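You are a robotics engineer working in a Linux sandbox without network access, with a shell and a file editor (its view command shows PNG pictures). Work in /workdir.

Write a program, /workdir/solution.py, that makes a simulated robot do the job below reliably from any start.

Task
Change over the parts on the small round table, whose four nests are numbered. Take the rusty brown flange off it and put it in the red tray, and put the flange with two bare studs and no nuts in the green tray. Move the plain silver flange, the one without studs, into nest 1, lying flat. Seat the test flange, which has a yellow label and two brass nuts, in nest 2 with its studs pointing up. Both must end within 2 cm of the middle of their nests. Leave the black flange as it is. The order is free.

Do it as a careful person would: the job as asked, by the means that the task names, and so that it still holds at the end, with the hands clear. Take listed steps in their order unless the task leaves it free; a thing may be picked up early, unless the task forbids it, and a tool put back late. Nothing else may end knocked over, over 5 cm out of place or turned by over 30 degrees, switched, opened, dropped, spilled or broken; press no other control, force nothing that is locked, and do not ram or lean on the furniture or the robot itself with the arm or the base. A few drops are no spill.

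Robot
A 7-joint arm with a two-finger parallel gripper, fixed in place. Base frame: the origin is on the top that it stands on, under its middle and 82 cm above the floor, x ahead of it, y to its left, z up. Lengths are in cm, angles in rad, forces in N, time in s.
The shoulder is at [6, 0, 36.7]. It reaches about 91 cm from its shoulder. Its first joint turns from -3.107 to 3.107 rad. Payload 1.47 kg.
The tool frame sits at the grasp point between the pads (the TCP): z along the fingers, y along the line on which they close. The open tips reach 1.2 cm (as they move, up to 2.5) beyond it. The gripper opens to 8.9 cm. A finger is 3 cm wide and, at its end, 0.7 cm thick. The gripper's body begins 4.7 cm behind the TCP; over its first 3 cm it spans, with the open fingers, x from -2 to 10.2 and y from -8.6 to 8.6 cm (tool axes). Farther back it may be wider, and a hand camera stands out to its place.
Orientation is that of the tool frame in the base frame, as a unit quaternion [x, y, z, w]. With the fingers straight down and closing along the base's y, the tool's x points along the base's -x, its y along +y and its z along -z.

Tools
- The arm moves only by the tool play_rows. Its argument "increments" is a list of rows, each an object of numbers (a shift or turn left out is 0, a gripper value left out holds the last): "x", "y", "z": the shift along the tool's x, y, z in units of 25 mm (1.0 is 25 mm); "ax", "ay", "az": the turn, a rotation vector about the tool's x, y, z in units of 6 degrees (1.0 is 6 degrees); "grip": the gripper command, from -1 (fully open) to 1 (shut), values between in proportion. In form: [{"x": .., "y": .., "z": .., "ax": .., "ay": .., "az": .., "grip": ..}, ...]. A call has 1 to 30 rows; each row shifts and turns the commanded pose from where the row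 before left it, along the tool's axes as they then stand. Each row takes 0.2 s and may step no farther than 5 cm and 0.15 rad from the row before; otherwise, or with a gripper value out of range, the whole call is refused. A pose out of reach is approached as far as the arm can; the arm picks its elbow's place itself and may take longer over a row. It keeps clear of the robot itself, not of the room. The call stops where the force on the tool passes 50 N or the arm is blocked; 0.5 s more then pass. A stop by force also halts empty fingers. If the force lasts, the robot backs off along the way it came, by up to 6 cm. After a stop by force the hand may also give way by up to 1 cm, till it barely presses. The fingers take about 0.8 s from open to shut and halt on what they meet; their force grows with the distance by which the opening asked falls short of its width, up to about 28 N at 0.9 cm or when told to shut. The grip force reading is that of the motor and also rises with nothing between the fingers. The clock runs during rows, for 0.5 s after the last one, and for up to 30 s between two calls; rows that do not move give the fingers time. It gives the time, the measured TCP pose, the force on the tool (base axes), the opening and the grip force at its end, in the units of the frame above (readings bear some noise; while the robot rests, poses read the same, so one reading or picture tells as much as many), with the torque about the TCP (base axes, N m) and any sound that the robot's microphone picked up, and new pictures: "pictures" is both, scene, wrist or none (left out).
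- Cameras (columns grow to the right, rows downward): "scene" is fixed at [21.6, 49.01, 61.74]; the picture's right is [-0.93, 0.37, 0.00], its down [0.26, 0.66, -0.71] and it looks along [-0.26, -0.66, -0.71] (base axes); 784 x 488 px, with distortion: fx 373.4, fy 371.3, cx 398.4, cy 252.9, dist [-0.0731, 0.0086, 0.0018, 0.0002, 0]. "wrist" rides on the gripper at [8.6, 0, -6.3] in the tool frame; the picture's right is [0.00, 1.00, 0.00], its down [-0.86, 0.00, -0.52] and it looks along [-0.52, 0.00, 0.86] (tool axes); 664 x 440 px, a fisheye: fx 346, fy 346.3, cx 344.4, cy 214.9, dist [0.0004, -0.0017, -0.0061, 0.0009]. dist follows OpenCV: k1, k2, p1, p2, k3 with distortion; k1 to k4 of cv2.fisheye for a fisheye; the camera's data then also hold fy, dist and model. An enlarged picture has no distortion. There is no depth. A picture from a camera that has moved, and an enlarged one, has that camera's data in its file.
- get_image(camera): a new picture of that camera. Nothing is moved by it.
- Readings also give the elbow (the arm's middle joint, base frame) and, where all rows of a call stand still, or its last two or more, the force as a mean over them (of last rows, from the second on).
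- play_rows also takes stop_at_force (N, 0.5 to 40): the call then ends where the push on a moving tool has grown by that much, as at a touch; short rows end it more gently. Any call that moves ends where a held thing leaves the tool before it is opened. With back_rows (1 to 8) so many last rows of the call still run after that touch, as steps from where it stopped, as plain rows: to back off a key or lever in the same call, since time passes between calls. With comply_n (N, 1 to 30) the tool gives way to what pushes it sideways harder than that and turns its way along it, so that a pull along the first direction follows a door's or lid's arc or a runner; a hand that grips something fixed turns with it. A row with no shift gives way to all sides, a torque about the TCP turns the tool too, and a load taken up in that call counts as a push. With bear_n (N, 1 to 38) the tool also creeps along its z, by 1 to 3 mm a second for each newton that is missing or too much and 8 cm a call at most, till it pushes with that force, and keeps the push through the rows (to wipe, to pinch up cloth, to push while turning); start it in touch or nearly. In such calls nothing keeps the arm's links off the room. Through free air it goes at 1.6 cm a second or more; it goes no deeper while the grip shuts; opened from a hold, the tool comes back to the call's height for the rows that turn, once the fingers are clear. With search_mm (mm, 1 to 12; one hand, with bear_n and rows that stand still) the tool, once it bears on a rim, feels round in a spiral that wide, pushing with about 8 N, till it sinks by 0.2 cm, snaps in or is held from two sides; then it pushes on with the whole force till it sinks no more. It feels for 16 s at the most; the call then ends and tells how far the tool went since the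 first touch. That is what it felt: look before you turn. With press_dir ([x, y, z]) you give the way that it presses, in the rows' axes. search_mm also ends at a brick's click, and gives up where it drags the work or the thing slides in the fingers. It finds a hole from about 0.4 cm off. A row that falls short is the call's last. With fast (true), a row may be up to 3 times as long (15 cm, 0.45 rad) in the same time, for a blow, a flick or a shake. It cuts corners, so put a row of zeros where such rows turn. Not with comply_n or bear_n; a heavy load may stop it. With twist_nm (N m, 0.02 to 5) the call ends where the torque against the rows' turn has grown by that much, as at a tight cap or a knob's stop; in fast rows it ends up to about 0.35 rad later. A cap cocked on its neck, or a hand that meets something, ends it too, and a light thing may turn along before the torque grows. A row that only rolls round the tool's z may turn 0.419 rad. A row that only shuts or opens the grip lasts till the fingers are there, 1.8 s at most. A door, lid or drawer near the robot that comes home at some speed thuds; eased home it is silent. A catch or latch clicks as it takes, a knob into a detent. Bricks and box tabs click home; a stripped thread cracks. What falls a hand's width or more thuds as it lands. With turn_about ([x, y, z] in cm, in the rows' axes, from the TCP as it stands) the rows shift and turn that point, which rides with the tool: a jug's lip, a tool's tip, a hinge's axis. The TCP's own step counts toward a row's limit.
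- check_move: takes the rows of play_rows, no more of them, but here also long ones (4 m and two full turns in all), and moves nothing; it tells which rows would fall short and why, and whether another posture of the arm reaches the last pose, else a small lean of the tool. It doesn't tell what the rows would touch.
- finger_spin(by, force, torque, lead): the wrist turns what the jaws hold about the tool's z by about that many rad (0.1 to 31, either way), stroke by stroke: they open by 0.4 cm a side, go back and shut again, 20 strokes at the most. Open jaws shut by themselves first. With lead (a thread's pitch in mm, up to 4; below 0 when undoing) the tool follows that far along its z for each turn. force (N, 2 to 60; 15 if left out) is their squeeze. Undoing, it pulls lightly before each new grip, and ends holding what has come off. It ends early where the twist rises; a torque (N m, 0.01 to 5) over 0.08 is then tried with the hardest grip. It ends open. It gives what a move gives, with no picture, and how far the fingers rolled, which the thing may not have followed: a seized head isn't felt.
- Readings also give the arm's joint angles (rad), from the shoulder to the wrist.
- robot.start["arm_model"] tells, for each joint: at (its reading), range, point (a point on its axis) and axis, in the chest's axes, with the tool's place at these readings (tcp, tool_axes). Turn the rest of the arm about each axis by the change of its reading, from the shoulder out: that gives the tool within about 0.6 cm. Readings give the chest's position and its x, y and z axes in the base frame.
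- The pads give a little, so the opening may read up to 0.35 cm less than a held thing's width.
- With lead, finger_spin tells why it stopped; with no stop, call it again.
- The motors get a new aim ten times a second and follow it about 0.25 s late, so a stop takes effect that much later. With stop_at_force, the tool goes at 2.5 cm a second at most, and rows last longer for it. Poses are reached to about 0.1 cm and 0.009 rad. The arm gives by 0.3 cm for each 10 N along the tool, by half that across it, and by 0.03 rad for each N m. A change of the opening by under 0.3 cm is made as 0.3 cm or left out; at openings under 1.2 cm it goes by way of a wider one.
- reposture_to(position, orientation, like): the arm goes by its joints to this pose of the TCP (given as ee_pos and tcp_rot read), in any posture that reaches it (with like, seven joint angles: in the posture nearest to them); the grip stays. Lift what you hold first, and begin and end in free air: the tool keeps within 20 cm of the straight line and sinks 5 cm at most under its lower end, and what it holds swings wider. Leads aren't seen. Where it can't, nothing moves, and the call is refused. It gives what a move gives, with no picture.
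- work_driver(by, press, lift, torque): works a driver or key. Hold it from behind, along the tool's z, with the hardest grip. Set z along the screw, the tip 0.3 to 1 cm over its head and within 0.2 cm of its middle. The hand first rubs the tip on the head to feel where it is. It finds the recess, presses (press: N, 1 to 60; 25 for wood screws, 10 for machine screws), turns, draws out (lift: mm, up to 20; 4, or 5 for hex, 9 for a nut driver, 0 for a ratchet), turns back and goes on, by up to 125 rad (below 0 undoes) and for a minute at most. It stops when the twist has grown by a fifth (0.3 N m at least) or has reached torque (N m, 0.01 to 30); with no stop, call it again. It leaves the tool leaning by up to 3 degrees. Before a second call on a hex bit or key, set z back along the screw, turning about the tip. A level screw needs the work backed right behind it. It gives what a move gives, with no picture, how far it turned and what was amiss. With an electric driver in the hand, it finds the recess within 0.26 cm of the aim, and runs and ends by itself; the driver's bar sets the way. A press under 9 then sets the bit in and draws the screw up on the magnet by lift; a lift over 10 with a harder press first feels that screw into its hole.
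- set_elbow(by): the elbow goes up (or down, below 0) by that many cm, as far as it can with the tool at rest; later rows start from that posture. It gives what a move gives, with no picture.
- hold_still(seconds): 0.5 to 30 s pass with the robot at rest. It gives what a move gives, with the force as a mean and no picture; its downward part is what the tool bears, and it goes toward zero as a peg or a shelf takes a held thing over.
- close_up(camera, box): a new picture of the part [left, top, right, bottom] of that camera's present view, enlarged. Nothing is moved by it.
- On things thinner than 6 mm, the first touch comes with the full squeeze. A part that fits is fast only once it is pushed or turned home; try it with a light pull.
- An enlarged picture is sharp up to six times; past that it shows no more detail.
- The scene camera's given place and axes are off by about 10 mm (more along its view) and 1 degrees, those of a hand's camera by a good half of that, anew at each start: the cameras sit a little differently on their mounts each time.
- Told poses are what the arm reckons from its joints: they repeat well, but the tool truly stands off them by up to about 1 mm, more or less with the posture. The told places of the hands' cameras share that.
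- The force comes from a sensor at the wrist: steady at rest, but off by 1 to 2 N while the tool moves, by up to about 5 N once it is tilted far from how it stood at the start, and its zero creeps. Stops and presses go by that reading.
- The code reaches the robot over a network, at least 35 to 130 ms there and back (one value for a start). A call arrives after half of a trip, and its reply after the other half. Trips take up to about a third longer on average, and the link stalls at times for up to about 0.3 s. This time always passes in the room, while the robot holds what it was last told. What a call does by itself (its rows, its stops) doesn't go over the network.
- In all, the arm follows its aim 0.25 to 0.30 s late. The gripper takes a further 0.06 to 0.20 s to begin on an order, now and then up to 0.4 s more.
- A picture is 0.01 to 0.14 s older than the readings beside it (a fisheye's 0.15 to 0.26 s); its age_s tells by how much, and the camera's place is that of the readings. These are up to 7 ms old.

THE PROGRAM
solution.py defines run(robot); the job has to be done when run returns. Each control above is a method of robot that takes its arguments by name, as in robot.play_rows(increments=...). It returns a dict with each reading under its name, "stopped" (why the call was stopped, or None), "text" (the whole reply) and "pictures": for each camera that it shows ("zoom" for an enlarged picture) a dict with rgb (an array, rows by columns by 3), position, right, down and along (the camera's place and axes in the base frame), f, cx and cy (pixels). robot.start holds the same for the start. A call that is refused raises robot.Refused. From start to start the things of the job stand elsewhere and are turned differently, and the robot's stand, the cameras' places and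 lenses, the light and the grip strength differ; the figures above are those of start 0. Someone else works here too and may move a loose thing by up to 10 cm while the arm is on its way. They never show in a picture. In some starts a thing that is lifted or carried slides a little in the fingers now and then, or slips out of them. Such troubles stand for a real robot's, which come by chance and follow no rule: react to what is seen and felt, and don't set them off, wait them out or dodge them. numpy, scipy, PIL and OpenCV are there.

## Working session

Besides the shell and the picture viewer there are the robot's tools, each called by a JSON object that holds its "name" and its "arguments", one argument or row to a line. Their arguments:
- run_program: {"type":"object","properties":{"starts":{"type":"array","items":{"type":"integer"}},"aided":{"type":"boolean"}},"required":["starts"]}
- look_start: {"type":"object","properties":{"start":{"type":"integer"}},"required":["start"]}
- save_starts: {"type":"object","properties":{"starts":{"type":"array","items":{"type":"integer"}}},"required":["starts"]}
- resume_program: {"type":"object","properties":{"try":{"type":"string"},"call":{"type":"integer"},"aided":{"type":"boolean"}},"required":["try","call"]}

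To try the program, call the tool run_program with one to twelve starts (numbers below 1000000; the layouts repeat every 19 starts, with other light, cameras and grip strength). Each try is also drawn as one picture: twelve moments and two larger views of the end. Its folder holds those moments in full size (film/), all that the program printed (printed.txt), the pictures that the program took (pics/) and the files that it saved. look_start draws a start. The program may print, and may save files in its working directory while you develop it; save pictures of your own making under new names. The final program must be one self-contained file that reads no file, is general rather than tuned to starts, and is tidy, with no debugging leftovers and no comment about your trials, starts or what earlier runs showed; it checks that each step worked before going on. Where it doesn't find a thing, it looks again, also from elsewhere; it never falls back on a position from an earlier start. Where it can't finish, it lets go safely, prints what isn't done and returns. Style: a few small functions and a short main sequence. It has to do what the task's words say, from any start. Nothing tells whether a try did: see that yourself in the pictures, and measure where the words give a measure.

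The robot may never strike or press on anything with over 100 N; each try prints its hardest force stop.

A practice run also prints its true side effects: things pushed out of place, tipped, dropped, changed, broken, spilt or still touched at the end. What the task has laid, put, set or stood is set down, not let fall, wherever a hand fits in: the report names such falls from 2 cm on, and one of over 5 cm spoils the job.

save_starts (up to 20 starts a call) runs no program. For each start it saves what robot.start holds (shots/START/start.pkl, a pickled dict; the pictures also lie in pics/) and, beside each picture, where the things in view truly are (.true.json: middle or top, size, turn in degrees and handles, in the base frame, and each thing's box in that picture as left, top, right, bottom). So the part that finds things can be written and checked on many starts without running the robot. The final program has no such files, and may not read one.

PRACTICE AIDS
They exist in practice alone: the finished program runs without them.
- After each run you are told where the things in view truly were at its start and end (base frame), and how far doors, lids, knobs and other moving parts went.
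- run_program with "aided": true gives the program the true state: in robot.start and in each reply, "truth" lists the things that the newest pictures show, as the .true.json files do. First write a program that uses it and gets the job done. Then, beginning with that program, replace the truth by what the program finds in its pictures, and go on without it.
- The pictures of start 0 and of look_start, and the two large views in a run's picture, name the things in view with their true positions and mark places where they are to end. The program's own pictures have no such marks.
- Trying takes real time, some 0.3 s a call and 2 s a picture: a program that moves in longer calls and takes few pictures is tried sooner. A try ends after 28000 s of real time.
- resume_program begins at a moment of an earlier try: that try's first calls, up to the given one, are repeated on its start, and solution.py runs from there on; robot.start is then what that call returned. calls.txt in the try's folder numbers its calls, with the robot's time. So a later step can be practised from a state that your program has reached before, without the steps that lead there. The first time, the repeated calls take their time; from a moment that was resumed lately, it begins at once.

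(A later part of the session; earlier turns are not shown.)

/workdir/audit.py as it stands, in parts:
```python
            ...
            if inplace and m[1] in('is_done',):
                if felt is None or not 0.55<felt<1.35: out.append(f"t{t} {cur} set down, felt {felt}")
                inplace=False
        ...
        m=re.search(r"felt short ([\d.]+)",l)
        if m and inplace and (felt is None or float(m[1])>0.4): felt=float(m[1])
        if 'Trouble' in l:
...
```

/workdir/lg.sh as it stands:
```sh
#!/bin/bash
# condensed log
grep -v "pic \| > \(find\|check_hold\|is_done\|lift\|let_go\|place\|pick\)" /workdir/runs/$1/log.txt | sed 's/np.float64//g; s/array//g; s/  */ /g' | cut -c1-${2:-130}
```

{"name": "run_program", "arguments": {
  "starts": [200,201,202,203,204,205,206,207]
}}

```text
start 200: the program ran to its end; ended at 562 s after 229 calls; force stops 0; side effects: none; picture: runs/019_start200/film.png
truly, at the start (base frame, cm): rusty flange middle [31.5, -2.0, 7.5], turned -52.0 degrees; zinc-plated flange middle [44.8, 12.3, 7.1], turned -180.0 degrees; round table nest one top [28.7, -2.5, 6.8], turned -90.0 degrees; bare studded flange middle [41.2, -15.3, 8.5], turned 0.0 degrees; green tray top [25.6, 34.7, 0.3], turned -101.0 degrees; studded test flange middle [-4.6, 39.8, 1.7], turned -90.0 degrees; round table nest two top [41.5, -15.3, 6.8], turned 0.0 degrees; blackened flange middle [54.3, -2.5, 7.1], turned 90.0 degrees; small round table middle [41.5, -2.5, 6.2], turned to -0.0 degrees (shut 0.0, open 360.0); round table power switch middle [23.1, -24.8, 5.2], turned to 0.0 degrees (shut 0.0, open 90.0); round table index button middle [23.1, -30.9, 4.5], slid to -0.0 (shut 0.0, open 0.4); scale pan middle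 [54.2, -40.0, 4.9], slid to -0.0 (shut 0.0, open 0.8); scale power button middle [43.6, -42.2, 4.1], slid to -0.0 (shut 0.0, open 0.4); counting scale middle [50.7, -40.0, 1.8], turned -90.0 degrees
truly, at the end (base frame, cm): rusty flange middle [5.6, -49.0, 0.7], turned -89.0 degrees; red scrap tray top [4.3, -50.2, 0.3], turned 50.0 degrees; zinc-plated flange middle [28.9, -2.6, 7.1], turned -90.0 degrees; round table nest one top [28.7, -2.5, 6.8], turned -90.0 degrees; bare studded flange middle [25.7, 34.8, 2.1], turned 60.0 degrees; green tray top [25.6, 34.7, 0.3], turned -101.0 degrees; studded test flange middle [41.6, -15.3, 8.5], turned 179.0 degrees; round table nest two top [41.5, -15.3, 6.8], turned 0.0 degrees; blackened flange middle [54.3, -2.5, 7.1], turned 90.0 degrees; brass nut middle [46.2, -15.4, 7.8], turned 179.0 degrees; brass nut middle [37.0, -15.2, 7.8], turned 179.0 degrees; small round table middle [41.5, -2.5, 6.2], turned to 0.0 degrees (shut 0.0, open 360.0); round table power switch middle [23.1, -24.8, 5.2], turned to 0.0 degrees (shut 0.0, open 90.0); round table index button middle [23.1, -30.9, 4.5], slid to -0.0 (shut 0.0, open 0.4); scale pan middle [54.2, -40.0, 4.9], slid to -0.0 (shut 0.0, open 0.8)
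truly, parts that move: small round table turns from 0 (shut) to 360 (open) degrees: -0 at the start, -0 to -0 on the way, 0 at the end; round table power switch turns from 0 (shut) to 90 (open) degrees: 0 at the start, 0 to 0 on the way, 0 at the end; round table index button slides from 0 (shut) to 4 (open) mm: -0 at the start, -0 to -0 on the way, -0 at the end; scale pan slides from 0 (shut) to 8 (open) mm: -0 at the start, -0 to -0 on the way, -0 at the end; scale power button slides from 0 (shut) to 4 (open) mm: -0 at the start, -0 to -0 on the way, -0 at the end; scale tare button slides from 0 (shut) to 4 (open) mm: -0 at the start, -0 to -0 on the way, -0 at the end; gauge plunger slides from 0 (shut) to 70 (open) mm: 0 at the start, 0 to 0 on the way, 0 at the end
   62 Trouble: the rusty flange is no longer where it was
  562 All four flanges are in place.

start 201: the program ran to its end; ended at 898 s after 381 calls; force stops 0; side effects: none; picture: runs/019_start201/film.png
truly, at the start (base frame, cm): rusty flange middle [31.7, 14.3, 7.1], turned 41.0 degrees; red scrap tray top [2.6, -35.4, 0.3], turned 105.0 degrees; zinc-plated flange middle [41.5, 30.3, 7.1], turned 180.0 degrees; round table nest one top [28.7, 17.5, 6.8], turned -90.0 degrees; bare studded flange middle [41.2, 4.7, 8.5], turned 0.0 degrees; green tray top [22.1, 45.0, 0.3], turned -85.0 degrees; studded test flange middle [0.4, 43.9, 1.7], turned -90.0 degrees; round table nest two top [41.5, 4.7, 6.8], turned 0.0 degrees; blackened flange middle [54.3, 17.5, 7.1], turned 90.0 degrees; small round table middle [41.5, 17.5, 6.2], turned to -0.0 degrees (shut 0.0, open 360.0); green tray middle [22.1, 45.0, 2.0], turned -85.0 degrees
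truly, at the end (base frame, cm): rusty flange middle [3.0, -37.4, 0.7], turned -90.0 degrees; red scrap tray top [2.6, -35.4, 0.3], turned 105.0 degrees; zinc-plated flange middle [28.8, 17.6, 7.1], turned -91.0 degrees; round table nest one top [28.7, 17.5, 6.8], turned -90.0 degrees; bare studded flange middle [22.1, 47.3, 2.1], turned 60.0 degrees; green tray top [22.3, 45.0, 0.3], turned -85.0 degrees; studded test flange middle [41.6, 4.8, 8.5], turned 179.0 degrees; round table nest two top [41.5, 4.7, 6.8], turned 0.0 degrees; blackened flange middle [54.3, 17.5, 7.1], turned 90.0 degrees; brass nut middle [46.2, 4.8, 7.8], turned 179.0 degrees; brass nut middle [37.0, 4.9, 7.8], turned 179.0 degrees; small round table middle [41.5, 17.5, 6.2], turned to -0.0 degrees (shut 0.0, open 360.0); round table power switch middle [23.1, -4.8, 5.2], turned to 0.0 degrees (shut 0.0, open 90.0)
truly, parts that move: small round table turns from 0 (shut) to 360 (open) degrees: -0 at the start, -0 to -0 on the way, -0 at the end; round table power switch turns from 0 (shut) to 90 (open) degrees: 0 at the start, 0 to 0 on the way, 0 at the end; round table index button slides from 0 (shut) to 4 (open) mm: -0 at the start, -0 to -0 on the way, -0 at the end; scale power button slides from 0 (shut) to 4 (open) mm: -0 at the start, -0 to -0 on the way, -0 at the end; scale pan slides from 0 (shut) to 8 (open) mm: -0 at the start, -0 to -0 on the way, -0 at the end; scale tare button slides from 0 (shut) to 4 (open) mm: -0 at the start, -0 to -0 on the way, -0 at the end; gauge plunger slides from 0 (shut) to 70 (open) mm: 0 at the start, 0 to 0 on the way, 0 at the end
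  209 ! stopped in row 5: the held thing left the tool; the commanded pose is now the measured one [] [41.8, 12.22, 12.64] [-0.2, -0.7, 0.3] [0.199, 0.129, 0.127, 2.574, 
  209 Trouble: the flange slipped out
  312 ! stopped in row 4: the held thing left the tool; the commanded pose is now the measured one [] [41.57, 17.7, 9.81] [0.2, -0.3, 0.6] [0.679, 0.264, -0.195, 2.517, 0
  312 Trouble: the flange slipped out
  476 ! stopped in row 4: the held thing left the tool; the commanded pose is now the measured one [] [6.26, 43.43, 12.34] [0.1, -0.6, 0.6] [0.976, 0.321, 0.56, 2.372, -0
  476 Trouble: the flange slipped out
  519 ! stopped in row 12: the held thing left the tool; the commanded pose is now the measured one [] [30.56, 31.3, 12.54] [-0.2, 0.0, 0.6] [1.082, 0.18, -0.169, 2.508, 
  519 Trouble: the flange slipped out
  649 ! stopped in row 4: the held thing left the tool; the commanded pose is now the measured one [] [2.3, 39.89, 3.16] [0.2, -0.1, 0.3] [1.237, 0.534, 0.316, 2.424, -0.
  649 Trouble: the flange slipped out
  755 ! stopped in row 4: the held thing left the tool; the commanded pose is now the measured one [] [8.71, 39.52, 12.28] [0.0, -0.2, 0.7] [1.381, 0.18, 0.113, 2.522, -0
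  755 Trouble: the flange slipped out
  898 All four flanges are in place.

start 202: the program ran to its end; ended at 492 s after 214 calls; force stops 0; side effects: none; picture: runs/019_start202/film.png
truly, at the start (base frame, cm): rusty flange middle [28.7, -7.5, 7.1], turned -90.0 degrees; red scrap tray top [1.4, -40.9, 0.3], turned -96.0 degrees; zinc-plated flange middle [41.5, 5.3, 7.1], turned 180.0 degrees; round table nest one top [28.7, -7.5, 6.8], turned -90.0 degrees; bare studded flange middle [41.2, -20.3, 8.5], turned 0.0 degrees; green tray top [25.2, 21.2, 0.3], turned -104.0 degrees; studded test flange middle [-2.9, 27.2, 1.7], turned -90.0 degrees; round table nest two top [41.5, -20.3, 6.8], turned 0.0 degrees; blackened flange middle [54.3, -7.5, 7.1], turned 90.0 degrees; small round table middle [41.5, -7.5, 6.2], turned to -0.0 degrees (shut 0.0, open 360.0)
truly, at the end (base frame, cm): rusty flange middle [1.8, -37.1, 0.7], turned -90.0 degrees; red scrap tray top [1.4, -40.9, 0.3], turned -96.0 degrees; zinc-plated flange middle [28.7, -7.6, 7.1], turned 90.0 degrees; round table nest one top [28.7, -7.5, 6.8], turned -90.0 degrees; bare studded flange middle [25.8, 23.3, 2.1], turned 60.0 degrees; green tray top [25.2, 21.2, 0.3], turned -104.0 degrees; studded test flange middle [41.6, -20.3, 8.5], turned 179.0 degrees; round table nest two top [41.5, -20.3, 6.8], turned 0.0 degrees; blackened flange middle [54.3, -7.5, 7.1], turned 90.0 degrees; brass nut middle [37.0, -20.3, 7.8], turned 179.0 degrees; brass nut middle [46.2, -20.4, 7.8], turned 179.0 degrees; small round table middle [41.5, -7.5, 6.2], turned to -0.0 degrees (shut 0.0, open 360.0); round table power switch middle [23.1, -29.8, 5.2], turned to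 0.0 degrees (shut 0.0, open 90.0); round table index button middle [23.1, -35.9, 4.5], slid to -0.0 (shut 0.0, open 0.4)
truly, parts that move: small round table turns from 0 (shut) to 360 (open) degrees: -0 at the start, -0 to -0 on the way, -0 at the end; round table power switch turns from 0 (shut) to 90 (open) degrees: 0 at the start, 0 to 0 on the way, 0 at the end; round table index button slides from 0 (shut) to 4 (open) mm: -0 at the start, -0 to -0 on the way, -0 at the end; scale power button slides from 0 (shut) to 4 (open) mm: -0 at the start, -0 to -0 on the way, -0 at the end; scale pan slides from 0 (shut) to 8 (open) mm: -0 at the start, -0 to -0 on the way, -0 at the end; scale tare button slides from 0 (shut) to 4 (open) mm: -0 at the start, -0 to -0 on the way, -0 at the end; gauge plunger slides from 0 (shut) to 70 (open) mm: 0 at the start, 0 to 0 on the way, 0 at the end
  492 All four flanges are in place.

start 203: the program ran to its end; ended at 623 s after 272 calls; force stops 0; side effects: none; picture: runs/019_start203/film.png
truly, at the start (base frame, cm): rusty flange middle [68.0, 27.4, 7.1], turned -135.0 degrees; red scrap tray top [32.7, 23.8, 0.3], turned 58.0 degrees; zinc-plated flange middle [82.3, 28.3, 7.1], turned 135.0 degrees; round table nest one top [68.0, 27.4, 6.8], turned -135.0 degrees; bare studded flange middle [67.7, 13.6, 8.5], turned 66.0 degrees; green tray top [65.7, 51.3, 0.3], turned 101.0 degrees; studded test flange middle [80.5, 77.7, 1.7], turned -135.0 degrees; round table nest two top [68.0, 9.3, 6.8], turned -45.0 degrees; blackened flange middle [86.1, 9.4, 7.1], turned 45.0 degrees; gauge plunger middle [41.6, -29.5, 20.7], slid to 0.0 (shut 0.0, open 7.0); scale power button middle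 [50.5, -11.2, 4.1], slid to -0.0 (shut 0.0, open 0.4); scale tare button middle [47.2, -14.4, 4.1], slid to -0.0 (shut 0.0, open 0.4); stud middle [39.6, -2.7, 2.1], turned 43.0 degrees; stud middle [41.4, -2.5, 2.0], turned -132.0 degrees; steel cup middle [41.0, -2.8, 2.5], turned -135.0 degrees; stud middle [42.6, -4.4, 1.1], turned -50.0 degrees
truly, at the end (base frame, cm): rusty flange middle [30.7, 20.8, 0.7], turned -150.0 degrees; red scrap tray top [32.7, 23.8, 0.3], turned 58.0 degrees; zinc-plated flange middle [68.0, 27.6, 7.1], turned -135.0 degrees; round table nest one top [68.0, 27.4, 6.8], turned -135.0 degrees; bare studded flange middle [64.5, 45.1, 2.1], turned 59.0 degrees; green tray top [65.7, 51.3, 0.3], turned 101.0 degrees; round table nest two top [68.0, 9.3, 6.8], turned -45.0 degrees; blackened flange middle [86.1, 9.4, 7.1], turned 45.0 degrees; gauge plunger middle [41.6, -29.5, 20.7], slid to 0.0 (shut 0.0, open 7.0); scale power button middle [50.5, -11.2, 4.1], slid to -0.0 (shut 0.0, open 0.4); scale tare button middle [47.2, -14.4, 4.1], slid to -0.0 (shut 0.0, open 0.4); stud middle [41.4, -2.5, 2.0], turned -132.0 degrees; stud middle [39.6, -2.7, 2.1], turned 43.0 degrees; steel cup middle [41.0, -2.8, 2.5], turned -135.0 degrees; round table index button middle [44.0, 11.3, 4.5], slid to -0.0 (shut 0.0, open 0.4); stud middle [42.6, -4.4, 1.1], turned -50.0 degrees
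truly, parts that move: gauge plunger slides from 0 (shut) to 70 (open) mm: 0 at the start, 0 to 0 on the way, 0 at the end; scale power button slides from 0 (shut) to 4 (open) mm: -0 at the start, -0 to -0 on the way, -0 at the end; scale tare button slides from 0 (shut) to 4 (open) mm: -0 at the start, -0 to -0 on the way, -0 at the end; scale pan slides from 0 (shut) to 8 (open) mm: -0 at the start, -0 to -0 on the way, -0 at the end; small round table turns from 0 (shut) to 360 (open) degrees: 0 at the start, 0 to 0 on the way, 0 at the end; round table power switch turns from 0 (shut) to 90 (open) degrees: 0 at the start, 0 to 0 on the way, 0 at the end; round table index button slides from 0 (shut) to 4 (open) mm: -0 at the start, -0 to -0 on the way, -0 at the end
  292 Trouble: the test flange is nowhere to be seen within reach
  370 Trouble: the test flange is nowhere to be seen within reach
  413 Trouble: the test flange is nowhere to be seen within reach
  492 Trouble: the test flange is nowhere to be seen within reach
  535 Trouble: the test flange is nowhere to be seen within reach
  614 Trouble: the test flange is nowhere to be seen within reach
  623 Not done: the test flange has not been set down in nest 2.

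start 204: the program ran to its end; ended at 461 s after 207 calls; force stops 0; side effects: none; picture: runs/019_start204/film.png
truly, at the start (base frame, cm): rusty flange middle [31.3, 4.1, 7.1], turned 139.0 degrees; red scrap tray top [4.2, -38.4, 0.3], turned -92.0 degrees; zinc-plated flange middle [38.2, 22.3, 7.1], turned 180.0 degrees; round table nest one top [28.7, 7.5, 6.8], turned -90.0 degrees; bare studded flange middle [42.2, -6.0, 8.7], turned 98.0 degrees; green tray top [21.3, 21.3, 0.3], turned -95.0 degrees; studded test flange middle [0.7, 37.1, 1.7], turned -90.0 degrees; round table nest two top [41.5, -5.3, 6.8], turned 0.0 degrees; blackened flange middle [51.9, 11.1, 7.1], turned 110.0 degrees; small round table middle [41.5, 7.5, 6.2], turned to 0.0 degrees (shut 0.0, open 360.0); green tray middle [21.3, 21.3, 2.0], turned -95.0 degrees; round table power switch middle [23.1, -14.8, 5.2], turned to 0.0 degrees (shut 0.0, open 90.0)
truly, at the end (base frame, cm): rusty flange middle [4.3, -40.5, 0.7], turned 91.0 degrees; red scrap tray top [4.2, -38.4, 0.3], turned -92.0 degrees; zinc-plated flange middle [29.0, 7.6, 7.1], turned 90.0 degrees; round table nest one top [28.7, 7.5, 6.8], turned -90.0 degrees; bare studded flange middle [21.7, 25.5, 2.1], turned -60.0 degrees; green tray top [21.3, 21.3, 0.3], turned -95.0 degrees; studded test flange middle [41.6, -5.2, 8.5], turned 178.0 degrees; round table nest two top [41.5, -5.3, 6.8], turned 0.0 degrees; blackened flange middle [51.9, 11.1, 7.1], turned 110.0 degrees; brass nut middle [46.2, -5.3, 7.8], turned 178.0 degrees; brass nut middle [37.0, -5.1, 7.8], turned 178.0 degrees; small round table middle [41.5, 7.5, 6.2], turned to 0.0 degrees (shut 0.0, open 360.0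); round table power switch middle [23.1, -14.8, 5.2], turned to 0.0 degrees (shut 0.0, open 90.0); scale pan middle [54.2, -30.0, 4.9], slid to -0.0 (shut 0.0, open 0.8)
truly, parts that move: small round table turns from 0 (shut) to 360 (open) degrees: 0 at the start, 0 to 0 on the way, 0 at the end; round table power switch turns from 0 (shut) to 90 (open) degrees: 0 at the start, 0 to 0 on the way, 0 at the end; round table index button slides from 0 (shut) to 4 (open) mm: -0 at the start, -0 to -0 on the way, -0 at the end; scale power button slides from 0 (shut) to 4 (open) mm: -0 at the start, -0 to -0 on the way, -0 at the end; scale pan slides from 0 (shut) to 8 (open) mm: -0 at the start, -0 to -0 on the way, -0 at the end; scale tare button slides from 0 (shut) to 4 (open) mm: -0 at the start, -0 to -0 on the way, -0 at the end; gauge plunger slides from 0 (shut) to 70 (open) mm: 0 at the start, 0 to 0 on the way, 0 at the end
  460 All four flanges are in place.

start 205: the program ran to its end; ended at 624 s after 294 calls; force stops 0; side effects: none; picture: runs/019_start205/film.png
truly, at the start (base frame, cm): rusty flange middle [47.5, -28.7, 7.1], turned -180.0 degrees; red scrap tray top [32.7, -3.7, 0.3], turned -107.0 degrees; zinc-plated flange middle [60.3, -41.5, 7.1], turned 90.0 degrees; round table nest one top [47.5, -28.7, 6.8], turned 180.0 degrees; bare studded flange middle [34.7, -41.2, 8.5], turned -90.0 degrees; green tray top [66.3, -10.1, 0.3], turned 104.0 degrees; studded test flange middle [90.3, -2.6, 1.7], turned -180.0 degrees; round table nest two top [34.7, -41.5, 6.8], turned -90.0 degrees; blackened flange middle [47.5, -54.3, 7.1], turned 0.0 degrees; red scrap tray middle [32.7, -3.7, 4.5], turned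 -107.0 degrees
truly, at the end (base frame, cm): rusty flange middle [33.8, 0.3, 0.7], turned -150.0 degrees; red scrap tray top [32.7, -3.7, 0.3], turned -107.0 degrees; zinc-plated flange middle [47.6, -28.8, 7.1], turned 180.0 degrees; round table nest one top [47.5, -28.7, 6.8], turned 180.0 degrees; bare studded flange middle [66.0, -8.2, 2.1], turned 0.0 degrees; green tray top [66.3, -10.1, 0.3], turned 104.0 degrees; studded test flange middle [34.8, -41.6, 8.5], turned 90.0 degrees; round table nest two top [34.7, -41.5, 6.8], turned -90.0 degrees; blackened flange middle [47.5, -54.3, 7.1], turned 0.0 degrees; brass nut middle [34.7, -37.0, 7.8], turned 90.0 degrees; brass nut middle [34.8, -46.2, 7.8], turned 90.0 degrees; round table power switch middle [25.2, -23.1, 5.2], turned to 0.0 degrees (shut 0.0, open 90.0); round table index button middle [19.1, -23.1, 4.5], slid to -0.0 (shut 0.0, open 0.4); small round table middle [47.5, -41.5, 6.2], turned to -0.0 degrees (shut 0.0, open 360.0); scale power button middle [7.8, -43.6, 4.1], slid to -0.0 (shut 0.0, open 0.4); stud middle [7.5, -31.1, 2.0], turned -177.0 degrees
truly, parts that move: small round table turns from 0 (shut) to 360 (open) degrees: -0 at the start, -0 to -0 on the way, -0 at the end; round table power switch turns from 0 (shut) to 90 (open) degrees: 0 at the start, 0 to 0 on the way, 0 at the end; round table index button slides from 0 (shut) to 4 (open) mm: -0 at the start, -0 to -0 on the way, -0 at the end; scale pan slides from 0 (shut) to 8 (open) mm: -0 at the start, -0 to -0 on the way, -0 at the end; scale power button slides from 0 (shut) to 4 (open) mm: -0 at the start, -0 to -0 on the way, -0 at the end; scale tare button slides from 0 (shut) to 4 (open) mm: -0 at the start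, -0 to -0 on the way, -0 at the end
  235 ! stopped in row 5: the held thing left the tool; the commanded pose is now the measured one [] [56.67, -30.86, 12.12] [0.4, 0.0, 0.2] [-0.689, 0.684, 0.166, 1.702,
  235 Trouble: the flange slipped out
  395 ! stopped in row 13: the held thing left the tool; the commanded pose is now the measured one [] [48.96, -29.74, 12.55] [-0.2, 0.0, 0.0] [-0.604, 0.478, 0.0, 2.032,
  395 Trouble: the flange slipped out
  624 All four flanges are in place.

start 206: the program ran to its end; ended at 456 s after 210 calls; force stops 0; side effects: none; picture: runs/019_start206/film.png
truly, at the start (base frame, cm): rusty flange middle [66.5, -30.2, 7.3], turned 26.0 degrees; red scrap tray top [35.9, -2.9, 0.3], turned -87.0 degrees; zinc-plated flange middle [77.9, -37.7, 7.1], turned 89.0 degrees; round table nest one top [67.5, -28.7, 6.8], turned 180.0 degrees; bare studded flange middle [54.8, -41.2, 8.5], turned -90.0 degrees; green tray top [92.4, -18.8, 0.3], turned 175.0 degrees; studded test flange middle [83.5, 5.2, 1.7], turned 180.0 degrees; round table nest two top [54.7, -41.5, 6.8], turned -90.0 degrees; blackened flange middle [71.2, -51.9, 7.1], turned 56.0 degrees; round table power switch middle [45.2, -23.1, 5.2], turned to 0.0 degrees (shut 0.0, open 90.0); round table index button middle [39.1, -23.1, 4.5], slid to -0.0 (shut 0.0, open 0.4); red scrap tray middle [35.9, -2.9, 4.5], turned -87.0 degrees; stud middle [27.0, -28.8, 1.1], turned 85.0 degrees; stud middle [27.5, -31.1, 2.0], turned -177.0 degrees; stud middle [26.1, -30.0, 2.1], turned -2.0 degrees; steel cup middle [27.0, -31.0, 2.5], turned 180.0 degrees
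truly, at the end (base frame, cm): rusty flange middle [36.0, -6.9, 0.7], turned -30.0 degrees; red scrap tray top [35.9, -2.9, 0.3], turned -87.0 degrees; zinc-plated flange middle [67.6, -28.8, 7.1], turned -180.0 degrees; round table nest one top [67.5, -28.7, 6.8], turned 180.0 degrees; bare studded flange middle [86.5, -18.3, 2.1], turned -30.0 degrees; green tray top [92.4, -18.8, 0.3], turned 175.0 degrees; studded test flange middle [54.8, -41.7, 8.5], turned 90.0 degrees; round table nest two top [54.7, -41.5, 6.8], turned -90.0 degrees; blackened flange middle [71.2, -51.9, 7.1], turned 56.0 degrees; round table index button middle [39.1, -23.1, 4.5], slid to -0.0 (shut 0.0, open 0.4); round table power switch middle [45.2, -23.1, 5.2], turned to 0.0 degrees (shut 0.0, open 90.0); brass nut middle [54.8, -37.1, 7.8], turned 90.0 degrees; stud middle [27.5, -31.1, 2.0], turned -177.0 degrees; stud middle [26.1, -30.0, 2.1], turned -2.0 degrees; steel cup middle [27.0, -31.0, 2.5], turned 180.0 degrees; stud middle [27.0, -28.8, 1.1], turned 85.0 degrees
truly, parts that move: round table power switch turns from 0 (shut) to 90 (open) degrees: 0 at the start, 0 to 0 on the way, 0 at the end; round table index button slides from 0 (shut) to 4 (open) mm: -0 at the start, -0 to -0 on the way, -0 at the end; small round table turns from 0 (shut) to 360 (open) degrees: 0 at the start, 0 to 0 on the way, -0 at the end; scale pan slides from 0 (shut) to 8 (open) mm: -0 at the start, -0 to -0 on the way, -0 at the end; scale power button slides from 0 (shut) to 4 (open) mm: -0 at the start, -0 to -0 on the way, -0 at the end
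   75 ! stopped in row 4: the held thing left the tool; the commanded pose is now the measured one [] [36.18, 1.64, 3.54] [-0.7, 0.3, 0.1] [-0.002, 0.353, 0.038, 2.82, -0
   75 Trouble: the flange slipped out
  168 ! stopped in row 10: the held thing left the tool; the commanded pose is now the measured one [] [67.92, -41.8, 11.08] [-0.7, 0.2, 0.2] [-0.466, 1.211, -0.286, 0.83
  168 Trouble: the flange slipped out
  174 ! None ['out of reach, approached as far as the arm can: row 6 (row 6: the arm is stretched; short by 1.7 cm and 0.0 rad)'] [67.23, -41.27, 31.43] [-0.5, 0.2, 0.6] 
  456 All four flanges are in place.

start 207: the program ran to its end; ended at 512 s after 215 calls; force stops 0; side effects: none; picture: runs/019_start207/film.png
truly, at the start (base frame, cm): rusty flange middle [30.6, -0.9, 7.1], turned 72.0 degrees; red scrap tray top [0.7, -46.1, 0.3], turned -75.0 degrees; zinc-plated flange middle [41.5, 15.3, 7.1], turned 180.0 degrees; round table nest one top [28.7, 2.5, 6.8], turned -90.0 degrees; bare studded flange middle [42.0, -10.2, 8.5], turned 177.0 degrees; green tray top [24.8, 36.5, 0.3], turned -97.0 degrees; studded test flange middle [-4.9, 37.4, 1.7], turned -90.0 degrees; round table nest two top [41.5, -10.3, 6.8], turned 0.0 degrees; blackened flange middle [54.3, 2.5, 7.1], turned 90.0 degrees; small round table middle [41.5, 2.5, 6.2], turned to 0.0 degrees (shut 0.0, open 360.0); round table power switch middle [23.1, -19.8, 5.2], turned to 0.0 degrees (shut 0.0, open 90.0); grey tray middle [50.0, 39.0, 2.0], turned -90.0 degrees
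truly, at the end (base frame, cm): rusty flange middle [1.0, -48.2, 0.7], turned -90.0 degrees; red scrap tray top [0.7, -46.1, 0.3], turned -75.0 degrees; zinc-plated flange middle [28.8, 2.6, 7.1], turned -91.0 degrees; round table nest one top [28.7, 2.5, 6.8], turned -90.0 degrees; bare studded flange middle [24.7, 34.6, 2.1], turned -121.0 degrees; green tray top [24.8, 36.5, 0.3], turned -97.0 degrees; studded test flange middle [41.7, -10.4, 8.5], turned 180.0 degrees; round table nest two top [41.5, -10.3, 6.8], turned 0.0 degrees; blackened flange middle [54.3, 2.5, 7.1], turned 90.0 degrees; brass nut middle [46.3, -10.4, 7.8], turned 180.0 degrees; brass nut middle [37.1, -10.3, 7.8], turned 180.0 degrees; small round table middle [41.5, 2.5, 6.2], turned to 0.0 degrees (shut 0.0, open 360.0); round table power switch middle [23.1, -19.8, 5.2], turned to 0.0 degrees (shut 0.0, open 90.0); scale pan middle [54.2, -35.0, 4.9], slid to -0.0 (shut 0.0, open 0.8); round table index button middle [23.1, -25.9, 4.5], slid to -0.0 (shut 0.0, open 0.4)
truly, parts that move: small round table turns from 0 (shut) to 360 (open) degrees: 0 at the start, 0 to 0 on the way, 0 at the end; round table power switch turns from 0 (shut) to 90 (open) degrees: 0 at the start, 0 to 0 on the way, 0 at the end; round table index button slides from 0 (shut) to 4 (open) mm: -0 at the start, -0 to -0 on the way, -0 at the end; scale power button slides from 0 (shut) to 4 (open) mm: -0 at the start, -0 to -0 on the way, -0 at the end; scale pan slides from 0 (shut) to 8 (open) mm: -0 at the start, -0 to -0 on the way, -0 at the end; scale tare button slides from 0 (shut) to 4 (open) mm: -0 at the start, -0 to -0 on the way, -0 at the end; gauge plunger slides from 0 (shut) to 70 (open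) mm: 0 at the start, 0 to 0 on the way, 0 at the end
  512 All four flanges are in place.
```

```bash
cd /workdir; sed -i 's/not 0.55<felt<1.35/not 0.2<felt<1.6/; s/float(m\[1\])>0.4/float(m[1])>0.2/' audit.py; python audit.py $(ls runs | grep '^019_'); ./lg.sh 019_start201 125 | awk '$1>470 && $1<660'
```

```text
019_start200 
019_start201 
019_start202 
019_start203 292 Trouble: the test flange is nowhere to be seen within reach; 370 Trouble: the test flange is nowhere to be seen within reach; 413 Trouble: the test flange is nowhere to be seen within reach; 492 Trouble: the test flange is nowhere to be seen within reach; 535 Trouble: the test flange is nowhere to be seen within reach; 614 Trouble: the test flange is nowhere to be seen within reach
019_start204 
019_start205 
019_start206 
019_start207 
 474 check_hold ([-0.22, -0.0, 1.78, -10.33, 1.95], 7.24, [0.2, -0.3, -2.2])
 476 ! stopped in row 4: the held thing left the tool; the commanded pose is now the measured one [] [6.26, 43.43, 12.34] [0.
 476 Trouble: the flange slipped out
 501 find [1.1, 43.82, 0.02, 88.74, 0.65]
 501 grasp cost ((7.1), (1.0), ([ 1.1, 43.8, 1.8, -16.6, 0. , -0.2]))
 514 felt short 0.15 [1.13, 43.76, 2.48] [0.0, -0.4, -2.4]
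 516 check_hold ([-0.18, -0.07, 1.74, -9.53, 1.06], 7.24, [-0.1, -0.4, -2.4])
 519 ! stopped in row 12: the held thing left the tool; the commanded pose is now the measured one [] [30.56, 31.3, 12.54] [-
 519 Trouble: the flange slipped out
 542 fallen 0.54 [22.5 41. 2.8 42.3]
 566 fallen 0.63 [22.5 40.9 2.8 43. ]
 566 find [22.55, 40.49, 3.25, 8.15, 43.03]
 566 grasp cost ((0.6), (5.6), ([ 24.6, 43.7, 5.6, -58.5, -0. , 47. ]))
 599 check_hold ([-2.55, 0.34, 3.71, -0.01, 89.84], 0.61, [-0.1, -0.2, -2.5])
 606 check_hold ([-2.55, 0.34, 3.71, -0.01, 89.84], 0.61, [-0.2, -0.2, -2.2])
 608 check_hold ([-2.55, 0.34, 3.71, -0.01, 89.84], 0.61, [0.1, -0.4, -2.3])
 612 felt short 0.93 [3.51, 43.13, 4.81] [0.1, -0.2, -1.8]
 617 is_done False
 636 find [2.42, 39.81, 0.02, 121.95, 0.56]
 636 grasp cost ((7.1), (1.0), ([ 2.4, 39.8, 1.8, 17.8, -0. , 0.3]))
 649 ! stopped in row 4: the held thing left the tool; the commanded pose is now the measured one [] [2.3, 39.89, 3.16] [0.2,
 649 Trouble: the flange slipped out
```

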